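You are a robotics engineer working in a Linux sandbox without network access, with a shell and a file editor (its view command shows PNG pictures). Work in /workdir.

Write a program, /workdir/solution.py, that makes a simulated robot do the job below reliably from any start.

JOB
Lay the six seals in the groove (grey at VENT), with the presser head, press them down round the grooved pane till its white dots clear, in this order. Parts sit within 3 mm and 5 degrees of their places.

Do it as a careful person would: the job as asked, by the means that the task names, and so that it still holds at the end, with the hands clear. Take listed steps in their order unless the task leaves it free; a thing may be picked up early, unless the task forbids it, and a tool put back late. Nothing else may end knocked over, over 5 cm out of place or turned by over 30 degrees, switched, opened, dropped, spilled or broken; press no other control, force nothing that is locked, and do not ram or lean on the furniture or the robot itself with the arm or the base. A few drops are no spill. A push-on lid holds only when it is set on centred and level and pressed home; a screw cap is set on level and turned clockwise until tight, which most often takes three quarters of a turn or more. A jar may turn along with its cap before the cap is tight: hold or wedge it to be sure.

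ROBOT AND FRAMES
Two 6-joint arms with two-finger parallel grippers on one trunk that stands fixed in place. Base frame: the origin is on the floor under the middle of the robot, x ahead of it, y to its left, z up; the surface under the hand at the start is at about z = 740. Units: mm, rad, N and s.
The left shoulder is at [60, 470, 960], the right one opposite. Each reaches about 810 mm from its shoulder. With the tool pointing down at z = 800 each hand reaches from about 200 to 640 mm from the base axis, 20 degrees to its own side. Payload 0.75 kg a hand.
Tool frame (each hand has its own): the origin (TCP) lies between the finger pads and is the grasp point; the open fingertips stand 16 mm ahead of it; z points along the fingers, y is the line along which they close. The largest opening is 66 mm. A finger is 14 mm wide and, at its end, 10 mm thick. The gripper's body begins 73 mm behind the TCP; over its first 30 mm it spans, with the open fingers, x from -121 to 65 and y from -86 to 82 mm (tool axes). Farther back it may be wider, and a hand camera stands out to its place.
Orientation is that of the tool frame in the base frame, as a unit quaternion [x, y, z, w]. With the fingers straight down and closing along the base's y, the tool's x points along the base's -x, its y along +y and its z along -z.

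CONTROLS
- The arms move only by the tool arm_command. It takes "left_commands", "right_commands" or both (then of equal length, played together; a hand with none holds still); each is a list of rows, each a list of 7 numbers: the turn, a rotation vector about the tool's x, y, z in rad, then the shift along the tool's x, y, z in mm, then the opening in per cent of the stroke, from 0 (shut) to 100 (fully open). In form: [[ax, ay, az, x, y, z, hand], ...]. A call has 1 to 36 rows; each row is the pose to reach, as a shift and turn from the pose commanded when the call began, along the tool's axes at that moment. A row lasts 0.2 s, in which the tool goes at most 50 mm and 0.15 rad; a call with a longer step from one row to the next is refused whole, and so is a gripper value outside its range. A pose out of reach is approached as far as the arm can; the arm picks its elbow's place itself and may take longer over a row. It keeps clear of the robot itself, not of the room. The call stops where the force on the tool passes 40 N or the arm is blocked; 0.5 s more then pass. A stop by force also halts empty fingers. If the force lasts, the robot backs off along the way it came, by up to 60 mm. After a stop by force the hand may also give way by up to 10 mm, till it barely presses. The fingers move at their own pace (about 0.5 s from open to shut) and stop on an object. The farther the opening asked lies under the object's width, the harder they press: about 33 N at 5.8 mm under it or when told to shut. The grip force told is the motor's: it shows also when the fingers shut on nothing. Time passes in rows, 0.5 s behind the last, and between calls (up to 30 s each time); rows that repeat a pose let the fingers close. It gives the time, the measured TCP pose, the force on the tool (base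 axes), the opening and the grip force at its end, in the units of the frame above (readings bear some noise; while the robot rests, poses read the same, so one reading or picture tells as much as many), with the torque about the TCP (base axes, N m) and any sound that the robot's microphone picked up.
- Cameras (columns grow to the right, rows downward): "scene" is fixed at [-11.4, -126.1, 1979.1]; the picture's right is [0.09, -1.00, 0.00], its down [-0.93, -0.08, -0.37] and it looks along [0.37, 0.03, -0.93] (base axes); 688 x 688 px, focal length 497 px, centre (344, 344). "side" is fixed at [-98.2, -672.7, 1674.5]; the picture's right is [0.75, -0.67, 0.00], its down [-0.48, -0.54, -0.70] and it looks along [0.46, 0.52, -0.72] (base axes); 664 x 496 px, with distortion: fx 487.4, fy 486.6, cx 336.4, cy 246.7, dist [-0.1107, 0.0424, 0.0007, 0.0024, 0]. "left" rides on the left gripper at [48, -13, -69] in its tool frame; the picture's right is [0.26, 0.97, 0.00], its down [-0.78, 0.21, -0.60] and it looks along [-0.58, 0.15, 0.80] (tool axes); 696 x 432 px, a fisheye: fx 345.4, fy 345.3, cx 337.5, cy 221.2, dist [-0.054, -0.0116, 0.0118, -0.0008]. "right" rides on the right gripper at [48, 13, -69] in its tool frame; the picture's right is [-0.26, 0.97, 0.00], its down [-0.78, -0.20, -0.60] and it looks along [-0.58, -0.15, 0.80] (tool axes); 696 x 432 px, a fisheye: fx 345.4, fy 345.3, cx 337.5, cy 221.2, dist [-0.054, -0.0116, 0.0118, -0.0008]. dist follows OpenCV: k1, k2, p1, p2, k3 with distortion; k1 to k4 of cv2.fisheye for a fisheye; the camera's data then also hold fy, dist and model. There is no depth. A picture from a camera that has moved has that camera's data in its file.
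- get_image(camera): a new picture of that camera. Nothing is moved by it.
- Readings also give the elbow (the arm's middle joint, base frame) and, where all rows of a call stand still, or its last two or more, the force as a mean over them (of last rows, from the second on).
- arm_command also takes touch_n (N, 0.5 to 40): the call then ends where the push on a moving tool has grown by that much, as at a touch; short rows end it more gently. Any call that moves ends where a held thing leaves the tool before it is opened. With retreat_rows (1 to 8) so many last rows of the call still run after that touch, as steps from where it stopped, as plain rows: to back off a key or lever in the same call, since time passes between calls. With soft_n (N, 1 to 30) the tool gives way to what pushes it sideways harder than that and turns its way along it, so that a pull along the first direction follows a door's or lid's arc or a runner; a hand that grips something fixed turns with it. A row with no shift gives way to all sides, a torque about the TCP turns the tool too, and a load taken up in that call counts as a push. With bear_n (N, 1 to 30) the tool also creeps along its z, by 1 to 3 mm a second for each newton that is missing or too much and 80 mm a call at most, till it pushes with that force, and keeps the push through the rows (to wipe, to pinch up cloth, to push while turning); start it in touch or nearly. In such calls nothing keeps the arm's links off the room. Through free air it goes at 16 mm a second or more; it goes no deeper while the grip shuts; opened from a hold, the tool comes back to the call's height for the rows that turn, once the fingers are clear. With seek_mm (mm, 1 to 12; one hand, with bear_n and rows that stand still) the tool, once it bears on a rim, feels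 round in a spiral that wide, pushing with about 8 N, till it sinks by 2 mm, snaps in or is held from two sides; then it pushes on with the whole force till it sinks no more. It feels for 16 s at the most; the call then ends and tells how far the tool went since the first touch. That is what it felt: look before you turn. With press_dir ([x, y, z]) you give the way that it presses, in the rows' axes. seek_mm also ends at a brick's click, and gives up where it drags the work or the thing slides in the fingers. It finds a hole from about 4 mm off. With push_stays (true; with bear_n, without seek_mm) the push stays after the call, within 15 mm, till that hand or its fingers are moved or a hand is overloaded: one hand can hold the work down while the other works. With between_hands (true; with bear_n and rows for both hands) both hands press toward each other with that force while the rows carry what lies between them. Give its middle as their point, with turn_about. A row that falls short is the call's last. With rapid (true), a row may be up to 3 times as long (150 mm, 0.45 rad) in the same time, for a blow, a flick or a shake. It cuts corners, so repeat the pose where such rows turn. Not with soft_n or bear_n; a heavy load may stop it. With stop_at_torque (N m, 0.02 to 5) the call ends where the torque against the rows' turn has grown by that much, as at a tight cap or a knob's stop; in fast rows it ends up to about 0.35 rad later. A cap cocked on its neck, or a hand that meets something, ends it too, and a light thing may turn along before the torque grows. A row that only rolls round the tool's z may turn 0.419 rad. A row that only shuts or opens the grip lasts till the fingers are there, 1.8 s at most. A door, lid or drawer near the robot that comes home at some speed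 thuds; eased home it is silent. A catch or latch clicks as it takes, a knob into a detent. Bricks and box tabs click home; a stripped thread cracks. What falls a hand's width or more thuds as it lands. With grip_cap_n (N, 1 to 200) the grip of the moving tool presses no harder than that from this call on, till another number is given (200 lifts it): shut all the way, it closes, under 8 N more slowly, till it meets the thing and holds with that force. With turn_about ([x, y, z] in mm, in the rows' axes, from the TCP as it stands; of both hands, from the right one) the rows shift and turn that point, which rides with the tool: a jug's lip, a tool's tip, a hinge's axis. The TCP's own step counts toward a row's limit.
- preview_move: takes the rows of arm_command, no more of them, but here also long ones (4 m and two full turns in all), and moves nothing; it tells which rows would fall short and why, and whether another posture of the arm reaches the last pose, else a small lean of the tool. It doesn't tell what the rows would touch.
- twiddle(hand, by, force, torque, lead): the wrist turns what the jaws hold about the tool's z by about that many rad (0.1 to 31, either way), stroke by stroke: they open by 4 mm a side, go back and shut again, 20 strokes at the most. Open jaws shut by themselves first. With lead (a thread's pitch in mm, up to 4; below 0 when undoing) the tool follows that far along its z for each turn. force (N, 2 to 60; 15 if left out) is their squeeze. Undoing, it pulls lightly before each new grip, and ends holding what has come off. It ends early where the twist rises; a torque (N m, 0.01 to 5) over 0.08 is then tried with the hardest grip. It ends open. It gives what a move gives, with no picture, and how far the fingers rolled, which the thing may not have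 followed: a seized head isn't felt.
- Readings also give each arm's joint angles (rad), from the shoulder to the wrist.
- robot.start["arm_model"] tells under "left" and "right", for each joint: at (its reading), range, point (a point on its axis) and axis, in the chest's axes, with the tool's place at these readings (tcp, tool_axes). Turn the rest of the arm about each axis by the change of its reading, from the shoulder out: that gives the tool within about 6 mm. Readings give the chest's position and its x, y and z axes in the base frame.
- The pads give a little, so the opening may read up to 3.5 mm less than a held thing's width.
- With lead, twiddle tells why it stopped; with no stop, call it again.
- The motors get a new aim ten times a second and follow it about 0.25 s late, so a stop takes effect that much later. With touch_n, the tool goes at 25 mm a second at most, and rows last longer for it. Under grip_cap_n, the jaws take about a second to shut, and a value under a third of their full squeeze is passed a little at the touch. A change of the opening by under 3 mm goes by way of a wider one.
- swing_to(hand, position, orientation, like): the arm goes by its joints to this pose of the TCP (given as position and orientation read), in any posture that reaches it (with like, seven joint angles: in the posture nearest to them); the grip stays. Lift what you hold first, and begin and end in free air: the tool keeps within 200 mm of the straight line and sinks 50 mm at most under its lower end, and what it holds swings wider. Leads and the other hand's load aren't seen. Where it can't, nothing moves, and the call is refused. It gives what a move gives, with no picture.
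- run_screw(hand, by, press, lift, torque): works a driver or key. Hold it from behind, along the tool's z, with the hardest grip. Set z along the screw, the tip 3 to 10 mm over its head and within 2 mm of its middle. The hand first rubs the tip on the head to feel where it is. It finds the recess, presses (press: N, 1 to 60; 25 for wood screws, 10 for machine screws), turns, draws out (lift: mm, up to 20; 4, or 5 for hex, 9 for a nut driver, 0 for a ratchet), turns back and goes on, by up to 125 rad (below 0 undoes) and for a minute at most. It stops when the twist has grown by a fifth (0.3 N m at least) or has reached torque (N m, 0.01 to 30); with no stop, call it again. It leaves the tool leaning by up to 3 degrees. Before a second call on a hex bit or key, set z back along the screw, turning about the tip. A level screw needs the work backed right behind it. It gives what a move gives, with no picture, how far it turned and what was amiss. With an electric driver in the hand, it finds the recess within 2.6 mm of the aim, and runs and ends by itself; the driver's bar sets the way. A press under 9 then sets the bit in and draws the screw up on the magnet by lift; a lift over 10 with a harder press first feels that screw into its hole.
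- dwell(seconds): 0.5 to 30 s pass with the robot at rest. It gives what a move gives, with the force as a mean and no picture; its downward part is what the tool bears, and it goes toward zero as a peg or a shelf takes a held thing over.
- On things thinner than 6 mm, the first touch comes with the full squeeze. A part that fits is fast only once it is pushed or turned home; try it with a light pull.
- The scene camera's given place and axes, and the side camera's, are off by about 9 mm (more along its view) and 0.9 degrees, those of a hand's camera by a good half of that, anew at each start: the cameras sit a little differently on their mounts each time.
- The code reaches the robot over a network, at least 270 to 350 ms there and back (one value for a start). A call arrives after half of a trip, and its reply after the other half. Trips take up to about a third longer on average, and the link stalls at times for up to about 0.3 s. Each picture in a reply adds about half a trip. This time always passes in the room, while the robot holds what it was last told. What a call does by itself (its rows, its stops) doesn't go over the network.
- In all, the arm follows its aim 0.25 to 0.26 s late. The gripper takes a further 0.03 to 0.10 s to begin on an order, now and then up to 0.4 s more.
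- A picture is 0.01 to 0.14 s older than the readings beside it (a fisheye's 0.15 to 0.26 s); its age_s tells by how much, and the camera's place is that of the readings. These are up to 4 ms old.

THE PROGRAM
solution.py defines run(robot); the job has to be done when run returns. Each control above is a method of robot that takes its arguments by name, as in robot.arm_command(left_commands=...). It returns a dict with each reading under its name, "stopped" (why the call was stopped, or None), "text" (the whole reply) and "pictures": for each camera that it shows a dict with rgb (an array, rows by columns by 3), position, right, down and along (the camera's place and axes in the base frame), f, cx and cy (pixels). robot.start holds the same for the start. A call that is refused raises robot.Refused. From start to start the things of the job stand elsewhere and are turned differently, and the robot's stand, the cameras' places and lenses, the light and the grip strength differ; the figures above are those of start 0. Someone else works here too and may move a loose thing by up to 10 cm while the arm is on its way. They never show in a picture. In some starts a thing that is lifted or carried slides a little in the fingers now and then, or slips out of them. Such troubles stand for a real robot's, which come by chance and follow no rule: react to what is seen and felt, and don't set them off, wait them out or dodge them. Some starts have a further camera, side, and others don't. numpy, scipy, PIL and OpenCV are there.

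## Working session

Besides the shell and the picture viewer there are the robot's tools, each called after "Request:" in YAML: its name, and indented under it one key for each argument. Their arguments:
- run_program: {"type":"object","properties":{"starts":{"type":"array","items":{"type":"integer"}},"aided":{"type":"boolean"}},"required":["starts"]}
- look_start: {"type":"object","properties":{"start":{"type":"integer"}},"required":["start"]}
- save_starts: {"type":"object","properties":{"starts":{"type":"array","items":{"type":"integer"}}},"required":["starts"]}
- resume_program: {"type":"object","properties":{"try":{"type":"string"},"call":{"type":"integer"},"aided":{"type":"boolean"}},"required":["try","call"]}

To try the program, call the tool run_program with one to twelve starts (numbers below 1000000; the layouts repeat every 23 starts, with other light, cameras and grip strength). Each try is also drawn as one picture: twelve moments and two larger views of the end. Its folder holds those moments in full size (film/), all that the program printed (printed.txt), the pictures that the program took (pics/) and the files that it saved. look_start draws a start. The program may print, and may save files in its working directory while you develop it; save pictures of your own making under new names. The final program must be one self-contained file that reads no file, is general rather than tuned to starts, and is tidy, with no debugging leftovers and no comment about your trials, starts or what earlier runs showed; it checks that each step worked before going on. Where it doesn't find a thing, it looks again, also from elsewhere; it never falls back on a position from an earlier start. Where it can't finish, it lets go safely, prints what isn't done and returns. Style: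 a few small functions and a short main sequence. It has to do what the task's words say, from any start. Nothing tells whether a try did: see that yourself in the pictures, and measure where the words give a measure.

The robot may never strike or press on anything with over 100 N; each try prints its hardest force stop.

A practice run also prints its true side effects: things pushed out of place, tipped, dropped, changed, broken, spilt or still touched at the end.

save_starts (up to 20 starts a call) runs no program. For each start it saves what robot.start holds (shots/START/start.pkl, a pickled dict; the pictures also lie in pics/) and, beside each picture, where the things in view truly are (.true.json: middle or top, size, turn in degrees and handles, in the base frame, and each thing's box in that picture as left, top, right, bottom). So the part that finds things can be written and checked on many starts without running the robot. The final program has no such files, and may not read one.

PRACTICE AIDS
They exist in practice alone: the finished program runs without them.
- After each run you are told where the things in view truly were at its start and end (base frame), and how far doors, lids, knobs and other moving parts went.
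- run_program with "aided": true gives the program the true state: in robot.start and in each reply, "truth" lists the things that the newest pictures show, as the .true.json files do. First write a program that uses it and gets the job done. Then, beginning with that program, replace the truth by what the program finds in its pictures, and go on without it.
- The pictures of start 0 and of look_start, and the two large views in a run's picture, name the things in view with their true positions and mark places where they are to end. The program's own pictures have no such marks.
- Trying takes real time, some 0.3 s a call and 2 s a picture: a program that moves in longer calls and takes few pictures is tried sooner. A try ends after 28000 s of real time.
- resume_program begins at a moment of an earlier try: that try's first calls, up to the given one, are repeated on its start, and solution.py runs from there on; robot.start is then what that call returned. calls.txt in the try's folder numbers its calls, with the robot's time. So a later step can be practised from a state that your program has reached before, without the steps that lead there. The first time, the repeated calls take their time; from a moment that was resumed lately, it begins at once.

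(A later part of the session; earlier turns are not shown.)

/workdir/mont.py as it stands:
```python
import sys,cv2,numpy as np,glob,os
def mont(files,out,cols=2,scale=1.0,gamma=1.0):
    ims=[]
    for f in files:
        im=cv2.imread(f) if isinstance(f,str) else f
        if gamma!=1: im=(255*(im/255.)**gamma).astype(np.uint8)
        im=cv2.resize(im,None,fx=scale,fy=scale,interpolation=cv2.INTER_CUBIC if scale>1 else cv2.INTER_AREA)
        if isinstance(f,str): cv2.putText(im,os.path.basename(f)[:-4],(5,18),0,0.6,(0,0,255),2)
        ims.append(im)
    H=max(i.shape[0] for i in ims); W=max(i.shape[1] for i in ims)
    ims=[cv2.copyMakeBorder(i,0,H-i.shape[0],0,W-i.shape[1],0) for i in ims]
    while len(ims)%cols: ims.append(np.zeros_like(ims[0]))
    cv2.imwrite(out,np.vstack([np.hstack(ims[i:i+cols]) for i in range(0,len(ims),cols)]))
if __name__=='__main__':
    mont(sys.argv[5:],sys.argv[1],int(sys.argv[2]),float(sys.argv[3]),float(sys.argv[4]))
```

```bash
cd /workdir && cat exp/dbg.py lib.py mk.sh; ls runs exp
```

```text
import pickle, time, traceback
np.set_printoptions(precision=2, suppress=True, linewidth=220)
_OUT=[None]; _N=[0]; _LAST={}; _VIEWS=[]
def note(*a, view=None, items=()):
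    if _OUT[0] is None: _OUT[0]=open('out.txt','w')
    tag=''
    if view is not None:
        _N[0]+=1; tag='[v%d]'%_N[0]
        _VIEWS.append(dict(n=_N[0],tag=a[0],call=_LAST.get('pic'),index=_LAST.get('npic',0)-1,camera=view.camera.copy(),hidden=np.packbits(view.hidden),truth=_LAST.get('truth'),
              items=[(T.copy(),ol(inv(T)@view.camera[:,3])[0]) for T,ol in items]))
    print('#%d t%.0f'%(_LAST.get('call',0),_LAST.get('t',0)),tag,*[('%.2f'%x if isinstance(x,(float,np.floating)) else x) for x in a],file=_OUT[0],flush=True)
def true(kind,near):
    tr=[t for t in _LAST.get('truth') or [] if t['name'].startswith(kind)]
    if not tr: return ''
    t=min(tr,key=lambda t:np.linalg.norm(np.array(t['centre'][:2])-near[:2,3]))
    return 'TRUE %s yaw %s tilt %s z %s'%(t['centre'],t['yaw'],t['tilt'],t['foot_top_z'])
class Spy:
    def __init__(s,r): s._r=r; s.start=r.start; s.Refused=r.Refused
    def __getattr__(s,name):
        f=getattr(s._r,name)
        def g(**kw):
            r=f(**kw); _LAST['call']=_LAST.get('call',0)+1
            if 't' in r: _LAST['t']=r['t']
            if r.get('truth'): _LAST['truth']=r['truth']
            if name=='get_image': _LAST['pic']=(_LAST['call'],kw['camera']); _LAST['npic']=_LAST.get('npic',0)+1
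            if r.get('stopped'): note('STOP',r['stopped'])
            if 'sound' in r.get('text','') or 'heard' in r.get('text',''): note('SOUND',[l for l in r['text'].split('\n') if 'sound' in l or 'heard' in l])
            return r
        return g
_drive=Arm.drive
def _spy_drive(self,goal,pace=40.0,bow=0.0,learn=True):
    q0=self.joints
    _drive(self,goal,pace,bow,learn)
    d=difference(self.hand(),self.hand(goal))
    note('   drive',self.side[0],self.hand()[:3,3].round(0),'bow',bow,'err',d[:3].round(1),(d[3:]/DEG).round(1),'way',((goal-q0)*1000).round().astype(int),'dq',((self.joints-goal)*1000).round().astype(int),'lag',((self.refine(self.joints,self.aim)-self.joints)*1000).round().astype(int),'F',self.force.round().astype(int),'w',self.gap)
Arm.drive=_spy_drive
_run=run
def run(robot):
    try: _run(Spy(robot))
    except Exception:
        note(traceback.format_exc()); print(traceback.format_exc()[-600:])
    finally:
        pickle.dump(_VIEWS,open('views.pkl','wb'))
import pickle,glob,sys,os
for _f in sorted(glob.glob('/workdir/src/[a-y]_*.py')): exec(compile(open(_f).read(),_f,'exec'))
np.set_printoptions(precision=2, suppress=True, linewidth=200)
from mont import mont
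def oldpics(run):
    out=[]
    for e in pickle.load(open(run+'/log.pkl','rb')):
        if e['kind']=='pic':
            v=View(e['reply']['pictures'][e['cam']]); v.e=e; v.raw=e['reply']['pictures'][e['cam']]['rgb']; out.append(v)
    return out
def draw(v,items,s=2,gamma=0.7,hid=True):
    im=(255*(np.clip(v.raw,0,255)/255.)**gamma).astype(np.uint8)[:,:,::-1].copy()
    if hid: im[v.hidden>0]=im[v.hidden>0]//2+np.array([60,0,60],np.uint8)
    im=cv2.resize(im,None,fx=s,fy=s,interpolation=cv2.INTER_CUBIC)
    for T,ol in items:
        P=ol(inv(T)@v.camera[:,3])[0]
        for p in v.project(P,T): cv2.circle(im,tuple(np.round(((p+.5)*s-.5)*16).astype(int).tolist()),20,(0,0,255),-1,cv2.LINE_AA,4)
    return im
def tool(r,side):
    T=np.eye(4);T[:3,:3]=Rotation.from_quat(r[side+'_orientation']).as_matrix();T[:3,3]=r[side+'_position'];return T
class Fake:
    def __init__(s,k): s.start=pickle.load(open('/workdir/shots/%d/start.pkl'%k,'rb'))
def truth(k): return json.load(open('/workdir/shots/%d/pics/000_scene.true.json'%k))['things']
import json,time
def note(*a,**k): pass
def runviews(run):
    out={}
    for e in pickle.load(open(run+'/views.pkl','rb')):
        out[e['n']]=e
    return out
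def loadview(run,e):
    calls=[int(l.split()[0]) for l in open(run+'/calls.txt') if 'get_image' in l]
    files=[x[:-5] for x in sorted(glob.glob(run+'/pics/*.json'),key=lambda x:int(os.path.basename(x).split('_')[0])) if not os.path.basename(x).startswith('000') and 'true' not in x]
    f=files[e['index']] if 'index' in e else files[calls.index(e['call'][0])]; p=json.load(open(f+'.json')); p['rgb']=cv2.imread(f+'.png')[:,:,::-1].copy()
    v=View(p); v.raw=p['rgb']; v.camera=e['camera']; v.hidden=np.unpackbits(e['hidden'])[:v.hidden.size].reshape(v.hidden.shape); v.e=e
    return v
def show(run,ns,cols=2,s=1.4,crop=None):
    E=runviews(run); ims=[]
    for n in ns:
        v=loadview(run,E[n]); im=draw(v,[(T,(lambda eye,P=P:[P])) for T,P in E[n]['items']],s)
        if crop: im=im[int(crop[0]*s):int(crop[1]*s),int(crop[2]*s):int(crop[3]*s)].copy()
        cv2.putText(im,'%d %s'%(n,E[n]['tag']),(5,20),0,0.7,(0,0,255),2); ims.append(im)
    mont(ims,'v/a.png',cols)
#!/bin/bash
cat src/[a-y]_*.py $1 exp/dbg.py > solution.py
exp:
base.py
base2.py
dbg.py
e1.py
e10.py
e10b.py
e2.py
e3.py
e4.py
e5.py
e6.py
e7.py
e8.py
e8b.py
e9.py
e9b.py
none.py
res.py

runs:
003_start13
004_start1
005_start11
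005_start14
005_start16
006_start14
007_start1
007_start10
007_start11
007_start14
007_start2
007_start3
007_start4
007_start5
007_start6
007_start7
007_start8
007_start9
008_start1
008_start14
009_start14
010_start14
011_start14
012_start14
013_start0
013_start14
014_start0
015_start0
016_start0
017_start0
018_start24
018_start25
018_start26
018_start27
```

View /workdir/start0/pics/000_scene.png

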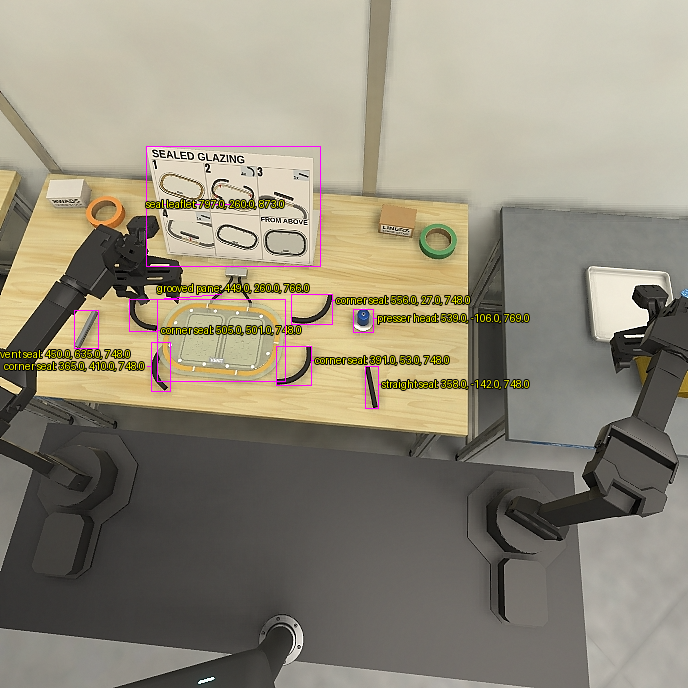

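```bash
cd /workdir && ls runs/018_start27 runs/018_start27/film | head -40; grep -vE "drive" runs/018_start27/out.txt | cut -c1-220 | head -120
```

```text
runs/018_start27:
calls.txt
film
film.png
out.txt
pics
printed.txt
solution.py
views.pkl

runs/018_start27/film:
00_0s.png
01_79s.png
02_136s.png
03_274s.png
04_396s.png
05_634s.png
06_787s.png
07_1024s.png
08_1194s.png
09_1524s.png
10_1728s.png
11_1848s.png
#7 t25  fingers 0.97 [-4.02  6.54 11.38  0.   -0.   -0.  ]
#7 t25 [v1] pane 0.92 163 [-7.37 -3.28  1.1   0.05 -0.05 -0.05]
#7 t25  solve [0.1] [401.67 286.21] [-0.22 -0.05  0.09  3.7   0.67 -0.4 ] [0. 0. 0. 0. 0. 0.]
#9 t29  fingers 0.97 [-4.01  6.55 11.38  0.   -0.   -0.  ]
#9 t29 [v2] pane 0.97 311 [-2.54 -1.31  0.21  0.   -0.   -0.  ]
#9 t29  solve [0.68 0.71] [407.49 287.43] [-0.41  0.05 -0.09  3.6   0.69 -1.43] [0. 0. 0. 0. 0. 0.]
#11 t34  fingers 1.00 [-4.01  6.54 11.39  0.   -0.   -0.  ]
#11 t34 [v3] pane 1.00 285 [ 0.65  1.16 -0.26 -0.   -0.01 -0.  ]
#11 t34  solve [0.51 0.56 0.3 ] [407.49 287.32] [-0.39 -0.1   0.1   3.81  0.83 -1.36] [0. 0. 0. 0. 0. 0.]
#14 t43  fingers 1.00 [-4.02  6.53 11.42  0.   -0.   -0.  ]
#14 t43 [v4] pane 1.00 228 [-4.21  0.02 -0.35  0.    0.   -0.03]
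#14 t43  solve [0.4  0.57 0.39 0.32] [407.32 287.41] [-0.38 -0.12  0.12  3.83  0.82 -1.32] [0. 0. 0. 0. 0. 0.]
#16 t48  fingers 1.00 [-4.02  6.53 11.39  0.   -0.   -0.  ]
#16 t48 [v5] pane 0.97 304 [-3.7   2.48 -0.62 -0.    0.    0.03]
#16 t48  solve [0.54 0.67 0.28 0.48 0.54] [407.23 287.52] [-0.38 -0.17  0.11  3.81  0.87 -1.29] [0. 0. 0. 0. 0. 0.]
#21 t65  fingers 0.88 [ 4.18  1.24 -3.37 -0.    0.   -0.01]
#21 t65 [v6] pane 0.93 413 [-0.48 -5.33  6.01  0.01  0.03 -0.02]
#21 t65  solve [0.54 0.68 0.32 0.48 0.53 0.19] [411.11 294.92] [-1.6  -0.16  0.09  3.8   0.88 -1.3 ] [ 0.01  0.08  0.36 -0.51  0.18 -2.41]
#23 t70  fingers 1.00 [ 4.16  1.28 -3.37 -0.    0.   -0.  ]
#23 t70 [v7] pane 0.98 313 [ 5.71  5.35 -5.45 -0.01  0.01 -0.06]
#23 t70  solve [0.52 0.69 0.39 0.5  0.46 0.43 0.54] [411.74 295.59] [-1.71 -0.11 -0.03  3.79  0.95 -1.41] [ 0.35  0.04  0.07 -0.93 -0.09 -1.65]
#25 t74  fingers 1.00 [ 4.16  1.28 -3.38 -0.    0.   -0.  ]
#25 t74 [v8] pane 0.96 324 [ 4.24  2.36 -0.08 -0.   -0.   -0.03]
#25 t74  solve [0.51 0.69 0.4  0.5  0.44 0.43 0.51 0.47] [411.71 295.44] [-1.68 -0.1  -0.05  3.79  0.97 -1.43] [ 0.37 -0.07  0.22 -0.89 -0.13 -1.57]
#27 t79  fingers 0.97 [ 4.16  1.26 -3.33 -0.    0.   -0.  ]
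#27 t79 [v9] pane 0.94 401 [ 5.43  3.03 -0.33 -0.   -0.    0.  ]
#27 t79  solve [0.51 0.69 0.42 0.51 0.43 0.4  0.3  0.75 0.55] [411.64 295.18] [-1.64 -0.09 -0.07  3.79  0.98 -1.45] [ 0.42 -0.09  0.15 -0.93 -0.16 -1.39]
#29 t84  fingers 0.98 [ 4.16  1.27 -3.38 -0.    0.   -0.  ]
#29 t84 [v10] pane 0.91 359 [ 3.76  4.57 -0.24  0.   -0.    0.  ]
#29 t84  solve [0.51 0.69 0.42 0.52 0.42 0.54 0.38 0.77 0.6  0.45] [411.72 295.31] [-1.66 -0.09 -0.08  3.78  0.99 -1.46] [ 0.42 -0.07  0.13 -0.92 -0.16 -1.4 ]
#33 t96  survey [('corner', [527.0, 572.0, 740.0]), ('corner', [525.0, 46.0, 740.0]), ('corner', [312.0, 86.0, 740.0]), ('corner', [315.0, 492.0, 740.0]), ('straight', [396.0, -51.0, 740.0]), ('vent', [279.0, 609.0, 740.
#33 t96  === SLOT 0
#35 t107  spot [('corner', array([530., 569., 740.]))]
#35 t107 [v11] measure corner 1.00 110 [ 0.61  3.25  0.23  0.   -0.    0.01] [531.07 571.76 740.21] TRUE [531.0, 570.0, 748.0] yaw -83.0 tilt 0 z [740.0, 755.0]
#35 t107  PLAN corner left 0.00 [-0.  0. 22.] lean 0.00 36 [481. 420. 766.]
#37 t110 [v12] measure corner 1.00 110 [-0.37  0.5   1.04 -0.   -0.    0.  ] [530.71 572.22 741.25] TRUE [531.0, 570.0, 748.0] yaw -83.0 tilt 0 z [740.0, 755.0]
#42 t118  gripped 11.80 [ 0.45 -0.9   0.02]
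#45 t123 [v13] held 0.96 73 [ 0.67 -0.24  0.03 -0.1   0.1   2.96]
#45 t123 [v14] pane 0.95 120 [-0.23  0.56 -0.47  0.   -0.   -0.  ]
#47 t125 [v15] held 1.00 77 [ 0.55 -0.28 -0.13 -0.19  0.22  2.81]
#47 t125 [v16] pane 0.85 85 [ 0.14 -0.51  0.56 -0.   -0.    0.  ]
#53 t134  OFF 1.10 [[0.1, -0.4, -0.2], [-0.2, -0.4, -0.3], [-0.5, -0.2, -0.5]] [ 2. -0.  5.]
#57 t143 [v17] SEATED 0 0.75 [0.2 0.2 0.2 0.5 0.2 0.3 0.2 0.2 0.5 0.5 0.3 0.3 0.4 0.4 0.7 0.6] TRUE [472.0, 409.0, 774.0] yaw -45.0 tilt 0 z [766.0, 781.0]
#57 t143  === SLOT 1
#60 t151  spot [('corner', array([315.,  80., 740.]))]
#60 t151 [v18] measure corner 1.00 105 [ 1.58  1.87 -1.18  0.    0.    0.01] [316.61  82.04 738.81] TRUE [320.0, 82.0, 748.0] yaw 72.0 tilt 0 z [740.0, 755.0]
#60 t151  PLAN corner left 0.00 [-0.  0. 22.] lean 0.00 36 [482. 171. 766.]
#62 t154 [v19] measure corner 0.99 107 [-0.02  0.15  1.    0.    0.   -0.  ] [316.59  82.18 739.78] TRUE [320.0, 82.0, 748.0] yaw 72.0 tilt 0 z [740.0, 755.0]
#67 t162  gripped 11.90 [ 0.11  1.48 -0.35]
#72 t173 [v20] held 1.00 76 [-0.51 -0.39  0.09 -0.18  0.85  1.74]
#72 t173 [v21] pane 1.00 187 [ 0.08  0.28 -0.23  0.   -0.    0.  ]
#74 t175 [v22] held 1.00 79 [-0.12 -0.22  0.82 -0.04  0.3   2.34]
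#74 t175 [v23] pane 0.98 168 [ 0.02 -0.02  0.21 -0.    0.    0.  ]
#78 t183  OFF 1.10 [[0.0, 0.1, -0.2], [0.1, 0.1, -0.3], [0.2, 0.1, -0.3]] [ 3. -2.  4.]
#82 t192 [v24] SEATED 1 0.34 [ 0.3  0.3  0.3  0.   0.2 -0.   0.   0.1 -0.1  0.1 -0.1 -0.3 -0.3 -0.2 -0.1 -0.1] TRUE [471.0, 183.0, 774.0] yaw -135.0 tilt 0 z [766.0, 781.0]
#82 t192  === SLOT 2
#84 t197  spot [('corner', array([318., 492., 740.]))]
#84 t197 [v25] measure corner 1.00 108 [ 2.56  0.32 -0.25 -0.    0.    0.02] [320.16 492.57 739.72] TRUE [325.0, 495.0, 748.0] yaw 137.0 tilt 0 z [740.0, 755.0]
#84 t197  PLAN corner left 0.00 [-0.  0. 22.] lean 0.00 36 [342. 420. 766.]
#86 t200 [v26] measure corner 1.00 110 [0.08 0.89 1.09 0.   0.   0.  ] [320.2  493.49 740.81] TRUE [325.0, 495.0, 748.0] yaw 137.0 tilt 0 z [740.0, 755.0]
#89 t206  gripped 11.60 [ 1.26 -0.62 -0.06]
#93 t213 [v27] held 0.97 76 [ 2.44 -0.24  1.33 -0.24  3.84  6.45]
#93 t213 [v28] pane 1.00 117 [ 0.34 -0.29 -0.42  0.    0.    0.  ]
#95 t215 [v29] held 0.97 76 [ 2.45 -0.26  1.27 -0.19  3.81  6.48]
#95 t215 [v30] pane 0.97 116 [-0.2  -0.14  0.59  0.    0.   -0.  ]
#100 t223  OFF 1.10 [[-0.5, 0.1, -1.2], [-0.4, 0.2, -1.0], [-0.2, 0.2, -1.3]] [1. 0. 7.]
#105 t236 [v31] SEATED 2 0.47 [-0.1 -0.  -0.2 -0.1  0.   0.2 -0.   0.1  0.2  0.1  0.1  0.2  0.1  0.1  0.3  0.4] TRUE [355.0, 408.0, 774.0] yaw 45.0 tilt 0 z [766.0, 781.0]
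#105 t236  === SLOT 3
#108 t244  spot [('corner', array([525.,  46., 740.]))]
#108 t244 [v32] measure corner 1.00 109 [ 2.81 -0.4  -0.85 -0.   -0.    0.04] [527.77  44.79 739.14] TRUE [526.0, 41.0, 748.0] yaw -46.0 tilt 0 z [740.0, 755.0]
#108 t244  PLAN corner left 1.18 [23.  4. 22.] lean 12.00 36 [343. 171. 766.]
#110 t248 [v33] measure corner 0.98 85 [ 0.38  0.16  0.2  -0.    0.   -0.  ] [528.12  44.98 739.35] TRUE [526.0, 41.0, 748.0] yaw -46.0 tilt 0 z [740.0, 755.0]
#115 t256  gripped 11.70 [ 0.69 -0.32  3.63]
#119 t266 [v34] held 1.00 45 [-0.64  0.29  1.16 -0.14 -0.16 -3.34]
#119 t266 [v35] pane 0.87 26 [ 0.64 -1.3  -0.21 -0.   -0.   -0.  ]
#119 t266  TROUBLE the hand's camera can't make out the groove
#123 t276 [v36] held 0.97 39 [ 2.25 -0.21 -0.6  -0.66  1.3  -5.92]
#130 t294  survey [('corner', [525.0, 49.0, 740.0]), ('straight', [396.0, -51.0, 740.0]), ('vent', [279.0, 609.0, 740.0]), ('presser', [495.0, -84.0, 740.0])] {}
#130 t294  === SLOT 3
#133 t307  spot [('corner', array([528.,  49., 740.]))]
#133 t307 [v37] measure corner 1.00 101 [ 0.2  -3.55  0.27 -0.   -0.    0.04] [528.17  44.62 740.28] TRUE [526.0, 42.0, 748.0] yaw -45.0 tilt 0 z [740.0, 755.0]
#133 t307  PLAN corner left 1.17 [23.  4. 22.] lean 12.00 36 [343. 171. 766.]
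#135 t311 [v38] measure corner 1.00 88 [-0.04  0.54 -0.12 -0.    0.    0.01] [528.18  45.11 740.17] TRUE [526.0, 42.0, 748.0] yaw -45.0 tilt 0 z [740.0, 755.0]
#139 t318  gripped 12.00 [ 0.96 -0.45  2.95]
#141 t321  STOP stopped in row 1 (left hand): the held thing left the tool; the commanded pose is now the measured one
#141 t321  TROUBLE stopped in row 1 (left hand): the held thing left the tool; the commanded pose is now the measured one
#146 t334  survey [('corner', [546.0, 108.0, 740.0]), ('straight', [396.0, -51.0, 740.0]), ('vent', [279.0, 609.0, 740.0]), ('presser', [495.0, -84.0, 740.0])] {}
#146 t334  === SLOT 3
#149 t347  spot [('corner', array([552., 108., 740.]))]
#149 t347 [v39] measure corner 0.94 103 [-1.97 -0.22 -1.37 -0.01  0.   -0.02] [549.94 108.07 738.55] TRUE [550.0, 111.0, 748.0] yaw -13.0 tilt 180 z [740.0, 756.0]
#149 t347  PLAN corner left 0.45 [-3.  0. 22.] lean 12.00 36 [343. 171. 766.]
#151 t351 [v40] measure corner 0.92 98 [ 1.19  0.42 -0.79 -0.01 -0.    0.01] [551.   108.51 737.66] TRUE [550.0, 111.0, 748.0] yaw -13.0 tilt 180 z [740.0, 756.0]
#155 t359  gripped 12.10 [-0.53  0.    0.37]
#159 t365 [v41] held 0.88 68 [-1.17 -0.07 -1.34  0.15  0.06  2.24]
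#159 t365 [v42] pane 0.94 99 [ 1.38 -0.57 -0.9   0.    0.    0.  ]
#161 t368 [v43] held 0.88 67 [-1.15  0.08 -1.05 -0.02 -0.09  2.31]
#161 t368 [v44] pane 0.98 86 [ 0.07 -0.29  0.61 -0.   -0.   -0.  ]
#165 t374  OFF 1.10 [[-0.1, 0.7, 0.3], [0.4, 0.6, -0.0], [0.7, 0.1, 0.1]] [-0. -1.  8.]
#169 t383 [v45] SEATED 3 5.37 [ 5.5  5.1 -3.4  4.   3.4  2.8  2.3  2.   1.8  1.6  1.3  1.4  1.2  1.2  1.7  2.1] TRUE [354.0, 183.0, 775.0] yaw -46.0 tilt 176 z [765.0, 786.0]
#171 t386 [v46] SEATED 3 4.51 [5.  4.  3.4 3.  3.1 2.6 2.  1.8 1.7 1.9 2.2 2.2 2.5 3.6 4.1] TRUE [354.0, 183.0, 775.0] yaw -46.0 tilt 176 z [765.0, 786.0]
#173 t390 [v47] SEATED 3 5.68 [5.5 5.4 4.8 4.3 3.6 3.  2.4 1.9 1.7 1.5 1.5 1.3 1.3 1.  1.4 1.9] TRUE [354.0, 183.0, 775.0] yaw -46.0 tilt 176 z [765.0, 786.0]
#173 t390  TROUBLE a corner seal does not sit in the groove
#176 t399  survey [('corner', [346.0, 181.0, 770.0]), ('straight', [396.0, -51.0, 740.0]), ('vent', [279.0, 609.0, 740.0]), ('presser', [495.0, -84.0, 740.0])] {}
#179 t410  spot [('corner', array([346., 182., 770.]))]
#179 t410 [v48] measure corner 0.96 106 [ 6.   -4.57 -0.55  0.05 -0.01  0.2 ] [350.25 179.71 769.97] TRUE [354.0, 183.0, 775.0] yaw -46.0 tilt 176 z [765.0, 786.0]
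#179 t410  PLAN corner left 0.00 [-0.  0. 22.] lean 0.00 36 [291. 129. 740.]
#181 t416 [v49] measure corner 0.95 105 [ 1.76 -0.62 -2.38  0.01 -0.01  0.01] [351.88 179.2  767.77] TRUE [354.0, 183.0, 775.0] yaw -46.0 tilt 176 z [765.0, 786.0]
#187 t425  gripped 11.80 [1.01 0.75 0.14]
#190 t432 [v50] held 0.86 68 [ 1.41 -0.22 -0.03 -0.16 -0.27  5.09]
#194 t442  === SLOT 3
#196 t444  spot [('corner', array([278., 129., 740.]))]
#196 t444 [v51] measure corner 0.94 103 [-0.03  0.28 -0.77 -0.   -0.    0.02] [278.34 129.51 739.19] TRUE [276.0, 130.0, 748.0] yaw 88.0 tilt 180 z [740.0, 756.0]
#196 t444  PLAN corner left 0.00 [-0.  0. 22.] lean 0.00 36 [343. 171. 766.]
#198 t448 [v52] measure corner 0.91 100 [ 0.07 -0.3   0.54  0.   -0.01  0.01] [278.41 129.07 739.66] TRUE [276.0, 130.0, 748.0] yaw 88.0 tilt 180 z [740.0, 756.0]
#203 t456  gripped 11.60 [ 0.45  1.01 -0.93]
#206 t463 [v53] held 0.94 73 [ 2.47 -0.34  1.19 -0.14 -2.19  6.15]
#206 t463 [v54] pane 0.91 94 [ 0.61 -0.46 -0.68 -0.    0.    0.  ]
#208 t465 [v55] held 0.91 70 [ 3.36 -0.31  0.96 -0.19 -1.92  6.71]
#208 t465 [v56] pane 0.98 79 [ 0.05  0.34  0.22  0.   -0.   -0.  ]
#212 t473  OFF 1.10 [[0.3, -0.1, 3.4], [0.2, -0.3, 3.4], [-0.1, -0.3, 3.5]] [-4.  3. 11.]
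```

```bash
cd /workdir && grep -nE "^#(11[0-9]|13[5-9]|14[0-2]) " runs/018_start27/out.txt | cut -c1-260; echo; grep -nE "gripped|STOP|SOUND|PLAN" runs/018_start25/out.txt | cut -c1-200 | head -60; sed -n 136,143p runs/018_start27/calls.txt | cut -c1-400
```

```text
136:#110 t248 [v33] measure corner 0.98 85 [ 0.38  0.16  0.2  -0.    0.   -0.  ] [528.12  44.98 739.35] TRUE [526.0, 41.0, 748.0] yaw -46.0 tilt 0 z [740.0, 755.0]
137:#111 t250     drive l [519.  68. 788.] bow 0.00 err [ 0.4  0.6 -0.3] [-0.2  0.   0.3] way [ -2   3  15   7 -18  -5] dq [-2 -2  4  3 -5  2] lag [ -1  -4  17   7 -12  -5] F [ 3 -4  3] w 35.70
138:#112 t252     drive l [518.  69. 761.] bow 0.00 err [-0.7  1.2 -0.5] [0.3 0.1 0. ] way [  2  44   1  -4 -43   1] dq [ 0 -1  4 -2  3  1] lag [  3  -4  16   6 -17   2] F [-6  4  4] w 35.70
139:#113 t254     drive l [520.  66. 763.] bow 0.00 err [ 1.4 -1.6  1.2] [-0.3 -0.2  0.1] way [ 0  1 -4  2 -3 -1] dq [  0   3 -10   2   1   1] lag [  1  -8  18   8 -17  -5] F [-2  2  2] w 35.70
140:#114 t255     drive l [519.  67. 765.] bow 0.00 err [ 0.4 -0.9  3. ] [-0.1 -0.2 -0.5] way [ 0 -3 10 -2 -1 -1] dq [  0  -5   1   2   0 -10] lag [  1 -53  25   3 -16   5] F [ 16 -16  -5] w 35.70
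141:#115 t256  gripped 11.70 [ 0.69 -0.32  3.63]
142:#116 t258     drive l [518.  68. 835.] bow 0.00 err [-0.8  0.3  0.7] [-0.3 -0.1  0.2] way [  0 -97 -45   4 142  -9] dq [  0 -10  17   1 -12   4] lag [  1 -46  -3   7   2  -2] F [ 0 -2 -6] w 11.70
143:#118 t266     drive l [380. 177. 833.] bow 0 err [-0.1  0.  -1.3] [ 0.1 -0.   0.5] way [  -19  -366   691   108    97 -3182] dq [ 0  2  1  1 -3  9] lag [ -2 -35  11   8   2  -8] F [ 10 -10  -4] w 11.60
144:#119 t266 [v34] held 1.00 45 [-0.64  0.29  1.16 -0.14 -0.16 -3.34]
145:#119 t266 [v35] pane 0.87 26 [ 0.64 -1.3  -0.21 -0.   -0.   -0.  ]
146:#119 t266  TROUBLE the hand's camera can't make out the groove
161:#135 t311 [v38] measure corner 1.00 88 [-0.04  0.54 -0.12 -0.    0.    0.01] [528.18  45.11 740.17] TRUE [526.0, 42.0, 748.0] yaw -45.0 tilt 0 z [740.0, 755.0]
162:#136 t313     drive l [519.  68. 789.] bow 0.00 err [ 0.4  0.3 -0. ] [ 0.   0.  -0.2] way [ -1   9  10  -1 -16  10] dq [-1  1 -3  1  2 -5] lag [  0  -4  16   4 -12   5] F [-7  6  2] w 35.70
163:#137 t315     drive l [519.  67. 764.] bow 0.00 err [ 0.9 -0.4  1.5] [ 0.2 -0.4  0.1] way [  1  41   8  -3 -50   8] dq [ 2 -1 -3 -8  1  6] lag [  2  -3  17  13 -12  -3] F [ 3 -1  4] w 35.70
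164:#138 t316     drive l [519.  67. 764.] bow 0.00 err [ 0.5 -0.5  1.1] [-0.3  0.1  0.1] way [-2  1  3  8 -1 -6] dq [-2  0 -3  7  1 -3] lag [  0 -29  18   7 -12  -4] F [ 0 -2 -1] w 35.70
165:#139 t318  gripped 12.00 [ 0.96 -0.45  2.95]
166:#140 t320     drive l [519.  66. 836.] bow 0.00 err [-0.3 -1.1  2.4] [-0.3 -0.2 -0.5] way [  0 -95 -45   3 140  -8] dq [ 1 -6  3  4 -3 -9] lag [  1 -49   2   7  -1   3] F [ 0  0 -7] w 0.00
167:#141 t321  STOP stopped in row 1 (left hand): the held thing left the tool; the commanded pose is now the measured one
168:#141 t321  TROUBLE stopped in row 1 (left hand): the held thing left the tool; the commanded pose is now the measured one

50:#36 t107  PLAN corner left 0.47 [ 1. -0. 22.] lean 12.00 36 [528. 380. 766.]
55:#41 t116  gripped 11.40 [ 1.57 -0.51  0.09]
79:#61 t162  PLAN corner left 0.47 [ 1. -0. 22.] lean 12.00 36 [524. 131. 766.]
85:#67 t173  gripped 11.20 [ 0.84 -0.24  0.29]
113:#90 t216  PLAN corner left 0.47 [ 1. -0. 22.] lean 12.00 36 [389. 382. 766.]
120:#97 t227  gripped 11.10 [ 0.58 -1.39  0.78]
141:#115 t272  PLAN corner left 1.94 [33.  8. 22.] lean 24.00 36 [385. 133. 766.]
148:#122 t284  gripped 10.90 [-1.37  2.21 -1.05]
167:#139 t328  PLAN corner left 1.92 [33.  8. 22.] lean 24.00 36 [385. 133. 766.]
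174:#146 t340  gripped 10.80 [-1.8   2.02 -1.99]
193:#163 t384  PLAN corner left 2.03 [37. 10. 22.] lean 24.00 36 [385. 133. 766.]
202:#172 t399  gripped 11.60 [-1.04  1.09 -2.25]
221:#189 t444  PLAN corner left 2.16 [37. 10. 22.] lean 24.00 36 [385. 133. 766.]
227:#195 t455  gripped 11.30 [ 0.28  0.54 -0.02]
245:#211 t500  PLAN corner left 2.16 [37. 10. 22.] lean 24.00 36 [385. 133. 766.]
252:#218 t512  gripped 11.40 [-0.19  0.89 -0.19]
270:#234 t556  PLAN corner left 2.15 [37. 10. 22.] lean 24.00 36 [385. 133. 766.]
279:#243 t571  gripped 11.80 [-1.05  0.47 -1.72]
297:#259 t615  PLAN corner left 2.14 [37. 10. 22.] lean 24.00 36 [385. 133. 766.]
306:#268 t629  gripped 11.80 [-1.04  1.7  -1.58]
324:#284 t673  PLAN corner left 2.10 [37. 10. 22.] lean 24.00 36 [385. 133. 766.]
330:#290 t684  gripped 11.20 [ 0.77 -0.68  1.49]
348:#306 t728  PLAN corner left 2.13 [37. 10. 22.] lean 24.00 36 [385. 133. 766.]
353:#311 t739  gripped 11.40 [-0.74  0.12  1.23]
372:#328 t783  PLAN corner left 2.13 [37. 10. 22.] lean 24.00 36 [385. 133. 766.]
379:#335 t795  gripped 11.40 [-0.75 -0.28 -0.45]
398:#352 t840  PLAN corner left 2.38 [37. 10. 22.] lean 24.00 36 [385. 133. 766.]
404:#358 t850  gripped 11.50 [ 0.99 -1.05  0.63]
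422:#374 t894  PLAN corner left 2.35 [37. 10. 22.] lean 24.00 36 [385. 133. 766.]
431:#383 t908  gripped 10.90 [ 1.92 -1.13  4.12]
452:#401 t956  PLAN corner left 2.37 [37. 10. 22.] lean 24.00 36 [385. 133. 766.]
458:#407 t967  gripped 11.50 [ 0.7  -0.39  0.04]
476:#423 t1010  PLAN corner left 2.42 [37. 10. 22.] lean 24.00 36 [385. 133. 766.]
485:#432 t1024  gripped 11.80 [-2.2   1.42 -3.58]
503:#448 t1069  PLAN corner left 2.47 [37. 10. 22.] lean 24.00 36 [385. 133. 766.]
512:#457 t1084  gripped 11.50 [-0.06  0.34  0.7 ]
530:#473 t1128  PLAN corner left 2.36 [37. 10. 22.] lean 24.00 36 [385. 133. 766.]
537:#480 t1140  gripped 11.30 [-0.72  0.75 -1.24]
538:#481 t1142  STOP stopped in row 7 (left hand): the held thing left the tool; the commanded pose is now the measured one
136 312.8 s arm_command
137 315.1 s arm_command
138 316.1 s arm_command
139 317.6 s arm_command
140 319.9 s arm_command
141 321.0 s arm_command
142 322.4 s arm_command
143 324.7 s arm_command
```

```bash
cd /workdir && for r in runs/018_*; do echo $r; grep -cE "gripped" $r/out.txt; grep -E "held" $r/out.txt | awk '{print $5,$6,$7,$8,$9,$10,$11,$12,$13}' | head -40 | tr '\n' ';' | cut -c1-1500; echo; done; grep -l "left the tool" runs/*/out.txt
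```

```text
runs/018_start24
34
0.95 71 [-0.36 -0.28 -0.75 -0.06 0.07 2.5 ];1.00 75 [-0.5 -0.35 -0.83 -0.05 0.5 2.35] ;0.99 73 [-0.08 -0.33 -0.54 0. 0.57 1.64] ;1.00 74 [-0.1 -0.34 -0.58 -0. 0.52 1.68] ;0.94 63 [ 1.86 -0.19 -0.4 0.28 -0.36 5.47];0.92 66 [ 1.98 -0.17 -0.39 1.36 -0.36 5.6;0.94 60 [-1.15 -0.02 0.21 0.22 -0.42 0.94] ;0.95 61 [-1.15 -0.05 0.17 0.24 -0.41 0.96] ;1.00 45 [-0.49 0.21 0.27 0.01 -0.11 0.21] ;1.00 59 [-0.44 -0.26 0.95 -0.02 0.33 -0.09] ;1.00 59 [-0.43 -0.26 0.95 -0.02 0.34 -0.09] ;1.00 59 [ 0.28 -0.05 2.49 0.02 0.03 0.11];1.00 58 [-0.15 -0.13 0.03 0.01 0.37 0.01] ;1.00 58 [-0.16 -0.13 0.05 0.01 0.21 0.07] ;1.00 58 [-0.28 -0.24 1.23 -0.01 0.91 -0.33] ;1.00 58 [ 0.29 -0.12 0.03 0. 0.21 -0.01];1.00 58 [ 0.29 -0.11 0.05 0. 0.18 0.02];1.00 59 [ 0.29 -0.14 1.07 -0.08 -0.64 0.04];1.00 58 [-0.41 -0.15 -0.14 0.02 0.26 0.06] ;1.00 58 [-0.4 -0.15 -0.16 0.02 0.21 0.07] ;1.00 59 [-0.6 -0.05 2.41 0.02 -0.34 0.13] ;1.00 59 [ 0.08 -0.23 0.86 -0.01 0.25 -0.06];1.00 59 [ 0.07 -0.24 0.83 -0.01 0.27 -0.07];1.00 58 [-0.08 -0.23 1.03 -0. 0.88 -0.06] ;1.00 57 [-0.85 -0.16 0.33 0. 0.54 0.05] ;1.00 57 [-0.82 -0.15 0.34 0.01 0.46 0.07] ;1.00 59 [ 0.46 -0.3 1.03 -0.05 -0.56 -0.13];1.00 57 [-0.49 -0.13 -0.02 0.01 0.1 0.14] ;1.00 57 [-0.48 -0.15 -0.19 0.02 0.18 0.11] ;1.00 58 [ 0.04 -0.13 0.35 0.01 0.15 -0.06];0.98 57 [ 0.05 -0.12 0.42 0.01 0.07 -0.03];1.00 59 [ 0.25 -0.23 0.86 -0.04 -0.31 -0.06];1.00 58 [-1.13 -0.12 -0.13 0.01 -0.02 -0.08] ;1.00 58 [-1.06 -0.21 0.49 -0.01 0.05 -0.04] ;1.00 59 [ 0.26 -0.23 1.18 -

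runs/018_start25
19
0.97 70 [-0.15 -0.4 0.09 -0.08 -2.2 3.44] ;0.96 69 [-0.16 -0.41 0.11 -0.08 -2.2 3.44] ;0.93 66 [-1.13 -0.39 -0.47 -0.1 -0.26 2.42] ;0.94 67 [-0.92 -0.33 -0.09 -0.02 -0.35 2.77] ;0.97 68 [-1.21 -0.74 1.36 -0.81 -1.88 2.06] ;0.97 68 [-0.34 -0.57 1.66 0.68 -2.34 2.94] ;0.92 33 [0.2 0.23 0.17 0.07 0.52 0.76] ;0.94 34 [0.05 0.4 1.4 0.01 0.11 0.6 ];0.94 34 [-0.16 0.45 1.95 0.05 -0.36 0.52] ;0.94 34 [-0.11 0.44 1.98 0.04 -0.29 0.53] ;1.00 34 [ 2.45 -0.07 0.23 -0.05 -0.97 -2.45];0.95 35 [ 4.46 -0.08 -0.19 -1.18 1.42 -2.18];0.97 35 [ 0.17 0.17 1.43 -0.05 -0.35 -2.03];0.92 34 [ 3.12 -0.11 -0.11 -0.12 4.24 -2.51];0.97 33 [ 0.64 -0.01 0.04 -0.03 -0.03 -1.56];0.94 34 [ 2.92 0.07 1.19 -0.1 0.95 -2.59];0.94 32 [ 1.73 -0.03 -0.18 -0.06 -0.84 -2.42];0.97 33 [ 1.75 -0.05 -0.18 -0.06 -0.86 -2.41];1.00 33 [ 0.78 0.28 0.99 -0.09 -0.78 -1.25];1.00 34 [ 0.81 0.32 1.01 -0.1 -0.77 -1.4;0.97 35 [-0.57 0.01 0.28 -0.02 0.02 -1.74] ;0.94 34 [-0.55 0.01 0.24 -0.01 0.06 -1.82] ;0.97 33 [-1.05 0.03 0.12 -0.01 -0.08 -1.23] ;0.97 33 [-1.03 0.05 0.18 -0. -0.02 -1.33] ;0.97 35 [ 0.59 -0.05 0.01 -0.02 0.07 -1.95];0.97 36 [ 0.77 0.02 -0.17 -0.03 0.67 -2.23];1.00 34 [-1.72 0.16 -0.61 -0.04 0.76 -1.75] ;0.97 34 [-0.05 0.06 -0.9 -0.09 -1.31 -2.47] ;0.92 36 [-0.84 0.16 -1.17 -0.13 2.81 -2.45] ;0.92 36 [-0.82 0.18 -1.14 -0.13 2.92 -2.51] ;0.92 36 [-0.8 0.21 -0.99 -0.14 2.84 -2.54] ;0.97 34 [-0.48 0.06 0.35 -0.02 0.41 -2.13] ;0.95 35 [-0.69 0.25 1.82 -0.04 -0.08 -2.42] ;1.00 32 [0.03 0.31 0.84 0.08 0.07 0.39] ;1.00 32 

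runs/018_start26
0

runs/018_start27
32
0.96 73 [ 0.67 -0.24 0.03 -0.1 0.1 2.96];1.00 77 [ 0.55 -0.28 -0.13 -0.19 0.22 2.81];1.00 76 [-0.51 -0.39 0.09 -0.18 0.85 1.74] ;1.00 79 [-0.12 -0.22 0.82 -0.04 0.3 2.34] ;0.97 76 [ 2.44 -0.24 1.33 -0.24 3.84 6.45];0.97 76 [ 2.45 -0.26 1.27 -0.19 3.81 6.48];1.00 45 [-0.64 0.29 1.16 -0.14 -0.16 -3.34] ;0.97 39 [ 2.25 -0.21 -0.6 -0.66 1.3 -5.92];in row 1 (left hand): the held thing left;in row 1 (left hand): the held thing left;0.88 68 [-1.17 -0.07 -1.34 0.15 0.06 2.24] ;0.88 67 [-1.15 0.08 -1.05 -0.02 -0.09 2.31] ;0.86 68 [ 1.41 -0.22 -0.03 -0.16 -0.27 5.09];0.94 73 [ 2.47 -0.34 1.19 -0.14 -2.19 6.15];0.91 70 [ 3.36 -0.31 0.96 -0.19 -1.92 6.71];0.81 62 [ 0.6 -0. 1.57 -0.1 -1.08 5.05];0.85 66 [ 1.23 -0.23 -0.11 -0.17 -0.68 5.11];0.96 76 [ 1.56 -0.2 -0.79 -0.21 0.47 3.82];0.92 73 [-1.52 -0.23 0.13 -0.05 0.5 1.75] ;0.89 70 [ 0.13 0.1 -1.07 -0.2 2.39 4.17];0.82 64 [ 3.92 -0.29 2.07 -0.07 -2.67 6.58];0.97 77 [ 0.53 -0.27 -0.74 -0.19 0.32 4.51];0.95 75 [-2.23 -0.36 -0.21 -0.14 0.4 2.45] ;0.86 65 [ 0.5 0.16 -1.02 -0.32 1.97 4.74];0.87 67 [ 1.51 -0.23 0.45 -0.19 0.15 5.18];0.92 73 [-1.66 -0.25 0.19 -0.03 0.05 3.21] ;0.91 73 [-1.68 -0.2 0.49 0.06 0.37 3.21] ;0.84 65 [ 1.94 -0.37 0.58 -0.03 -0.62 5.3;0.90 74 [ 4.89 0.06 -1.35 -0.2 0.89 6.67];0.88 70 [-1.11 -0.09 0.8 0.06 0.5 2.74] ;0.88 66 [ 2.32 0.18 -0.94 -0.14 2.48 5.19];0.83 65 [ 3.57 -0.41 2.31 -0.07 -2.46 6.76];0.91 70 [-1.38 -0.35 -0.35 -0.09 0.56 4.12] ;0.91 71 [-1.1 -0.16 0.37 -0.06 0.23 4.62] ;0.79 63 [ 3.71 0.12 0.17 -0.46 1.

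runs/013_start14/out.txt
runs/018_start25/out.txt
runs/018_start27/out.txt
```

```bash
cd /workdir && grep -vE "drive" runs/018_start26/out.txt | cut -c1-200 | sed -n 14,60p; cat t_seat.py | head -40
```

```text
#18 t49 [v5] pane 0.97 248 [-2.14  3.14 -0.07  0.    0.   -0.  ]
#18 t49  solve [0.45 0.73 0.29 0.73 0.68] [450.71 188.81] [ 0.05 -0.02  0.03  0.26 -0.82 -2.63] [0. 0. 0. 0. 0. 0.]
#23 t66  fingers 0.94 [-2.03 -3.67  3.2  -0.    0.    0.  ]
#23 t66 [v6] pane 0.43 189 [ -2.76 -14.14   8.12  -0.02   0.01  -0.01]
#23 t66  solve [0.42 0.77 0.32 0.72 0.68 0.38] [449.74 187.53] [ 0.24 -0.01 -0.03  0.24 -0.77 -2.78] [-2.17  1.83  0.5   1.69  1.26 -5.83]
#25 t72  fingers 0.92 [-2.02 -3.67  3.17 -0.    0.    0.  ]
#25 t72 [v7] pane 0.24 94 [ 0.01 12.04 -5.17  0.13  0.    0.06]
#27 t75  fingers 1.00 [-2.01 -3.66  3.14 -0.    0.    0.  ]
#27 t75 [v8] pane 0.15 43 [ -3.21 -10.9   10.77  -0.02   0.06   0.08]
#29 t79  fingers 1.00 [-2.01 -3.65  3.13 -0.    0.    0.  ]
#29 t79 [v9] pane 0.14 61 [ -6.77 -13.56  10.01  -0.03   0.03  -0.04]
#31 t83  fingers 0.94 [-2.02 -3.66  3.12 -0.    0.    0.  ]
#31 t83 [v10] pane 0.16 58 [14.81  7.33 -9.35  0.01 -0.06 -0.01]
#33 t93  TROUBLE the right hand's camera can't make out the pane
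#37 t106  fingers 0.85 [ 3.34  1.4   4.74  0.   -0.    0.  ]
#37 t106 [v11] pane 0.94 228 [-0.47  1.42  0.28  0.    0.   -0.01]
#37 t106  solve [0.08] [444.23 187.14] [ 0.27  0.08 -0.07  0.63 -0.88 -1.19] [0. 0. 0. 0. 0. 0.]
#39 t110  fingers 0.88 [ 3.37  1.43  4.62  0.   -0.    0.  ]
#39 t110 [v12] pane 0.96 326 [-1.72  0.45  0.73 -0.    0.    0.04]
#39 t110  solve [0.72 0.77] [449.19 188.59] [ 0.06 -0.07  0.26  0.29 -1.11 -2.47] [0. 0. 0. 0. 0. 0.]
#41 t117  fingers 0.95 [ 3.34  1.42  4.77  0.   -0.    0.  ]
#41 t117 [v13] pane 1.00 321 [ 2.67 -1.62  0.57 -0.   -0.   -0.  ]
#41 t117  solve [0.24 0.25 0.44] [449.86 188.76] [ 0.08 -0.14  0.4   0.3  -1.06 -2.41] [0. 0. 0. 0. 0. 0.]
#43 t124  fingers 0.98 [ 3.35  1.39  4.74  0.   -0.    0.  ]
#43 t124 [v14] pane 0.97 226 [ 0.05  3.98 -0.31 -0.    0.    0.  ]
#43 t124  solve [0.31 0.43 0.19 0.44] [450.69 188.79] [ 0.05 -0.05  0.15  0.28 -0.91 -2.57] [0. 0. 0. 0. 0. 0.]
#45 t128  fingers 1.00 [ 3.34  1.39  4.73  0.   -0.    0.  ]
#45 t128 [v15] pane 0.97 248 [-2.3   2.87 -0.3   0.    0.    0.  ]
#45 t128  solve [0.29 0.45 0.17 0.49 0.32] [450.62 188.77] [ 0.05 -0.08  0.17  0.29 -0.91 -2.54] [0. 0. 0. 0. 0. 0.]
#50 t145  fingers 0.98 [-2.01 -3.67  3.2  -0.    0.    0.  ]
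#50 t145 [v16] pane 0.42 184 [ -3.05 -14.44   8.81  -0.02   0.01  -0.01]
#50 t145  solve [0.21 0.48 0.24 0.43 0.34 0.37] [449.84 187.71] [ 0.19 -0.06  0.12  0.29 -0.87 -2.74] [-2.    1.75  0.48  1.52  1.08 -5.61]
#52 t150  fingers 0.91 [-2.02 -3.66  3.2  -0.    0.    0.  ]
#52 t150 [v17] pane 0.26 98 [  0.44  16.67 -10.96   0.09   0.     0.06]
#54 t154  fingers 0.97 [-2.   -3.65  3.11 -0.    0.    0.  ]
#54 t154 [v18] pane 0.15 44 [-6.58 -7.79 14.21 -0.05  0.04  0.04]
#56 t158  fingers 0.97 [-2.01 -3.66  3.15 -0.    0.    0.  ]
#56 t158 [v19] pane 0.17 76 [ -5.54 -10.38   3.24  -0.03   0.05  -0.  ]
#58 t161  fingers 0.97 [-2.02 -3.63  3.12 -0.    0.    0.  ]
#58 t161 [v20] pane 0.16 65 [ 5.23  1.89 -3.7  -0.01 -0.05 -0.01]
#60 t171  TROUBLE the right hand's camera can't make out the pane
#64 t184  fingers 0.86 [ 3.34  1.4   4.76  0.   -0.    0.  ]
#64 t184 [v21] pane 0.90 227 [-3.07  1.64 -0.13  0.   -0.   -0.  ]
#64 t184  solve [0.08] [444.26 186.94] [ 0.26  0.04 -0.08  0.68 -0.84 -1.19] [0. 0. 0. 0. 0. 0.]
#66 t189  fingers 0.89 [ 3.37  1.42  4.61  0.   -0.    0.  ]
#66 t189 [v22] pane 0.96 321 [-1.59  0.31  0.72 -0.    0.01  0.  ]
#66 t189  solve [0.72 0.76] [449.68 188.63] [ 0.05 -0.09  0.2   0.2  -1.1  -2.58] [0. 0. 0. 0. 0. 0.]
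from lib import *
run='runs/017_start0'
E=runviews(run); st=pickle.load(open('runs/014_start0/state.pkl','rb'))
ims=[]
for n in range(1,19):
    v=loadview(run,E[n]); index=(n-1)//3; kind,slot=SLOTS[index]
    hid=v.hidden.copy()
    pane=st['pane']
    for k,s in SLOTS: v.hide(pieces_of(k),pane@s)
    pane,share,count=fit(v,pane,lambda eye:PANE_OUTLINE,[2]*3+[0.01]*3,(5,3,2,1.5,1),inv(pane)@v.camera)
    v.hidden=hid
    place=pane@slot
    ol=seal_outline(kind)(inv(place)@v.camera[:,3]); m=len(STATIONS[kind])-2
    top=ol[0][:2*m,2].reshape(2,m).argmax(0)*m+np.arange(m)
    ol=[c[top] for c in ol]
    edges,normals,found,_=find_edges(v,place,ol,7)
    at=v.project(ol[0],place)
    ex,per=(((p-at)*normals).sum(1) for p in (edges,v.project(ol[0]+UP,place)))
    h=np.where(found,ex/per,np.nan)
    eye=apply(inv(place),v.camera[:3,3])
    print(n,kind,index,'in' if eye[1]>0 else 'out',round(share,2),count,difference(pane,st['pane'])[:3],h[::3].round(1))
```

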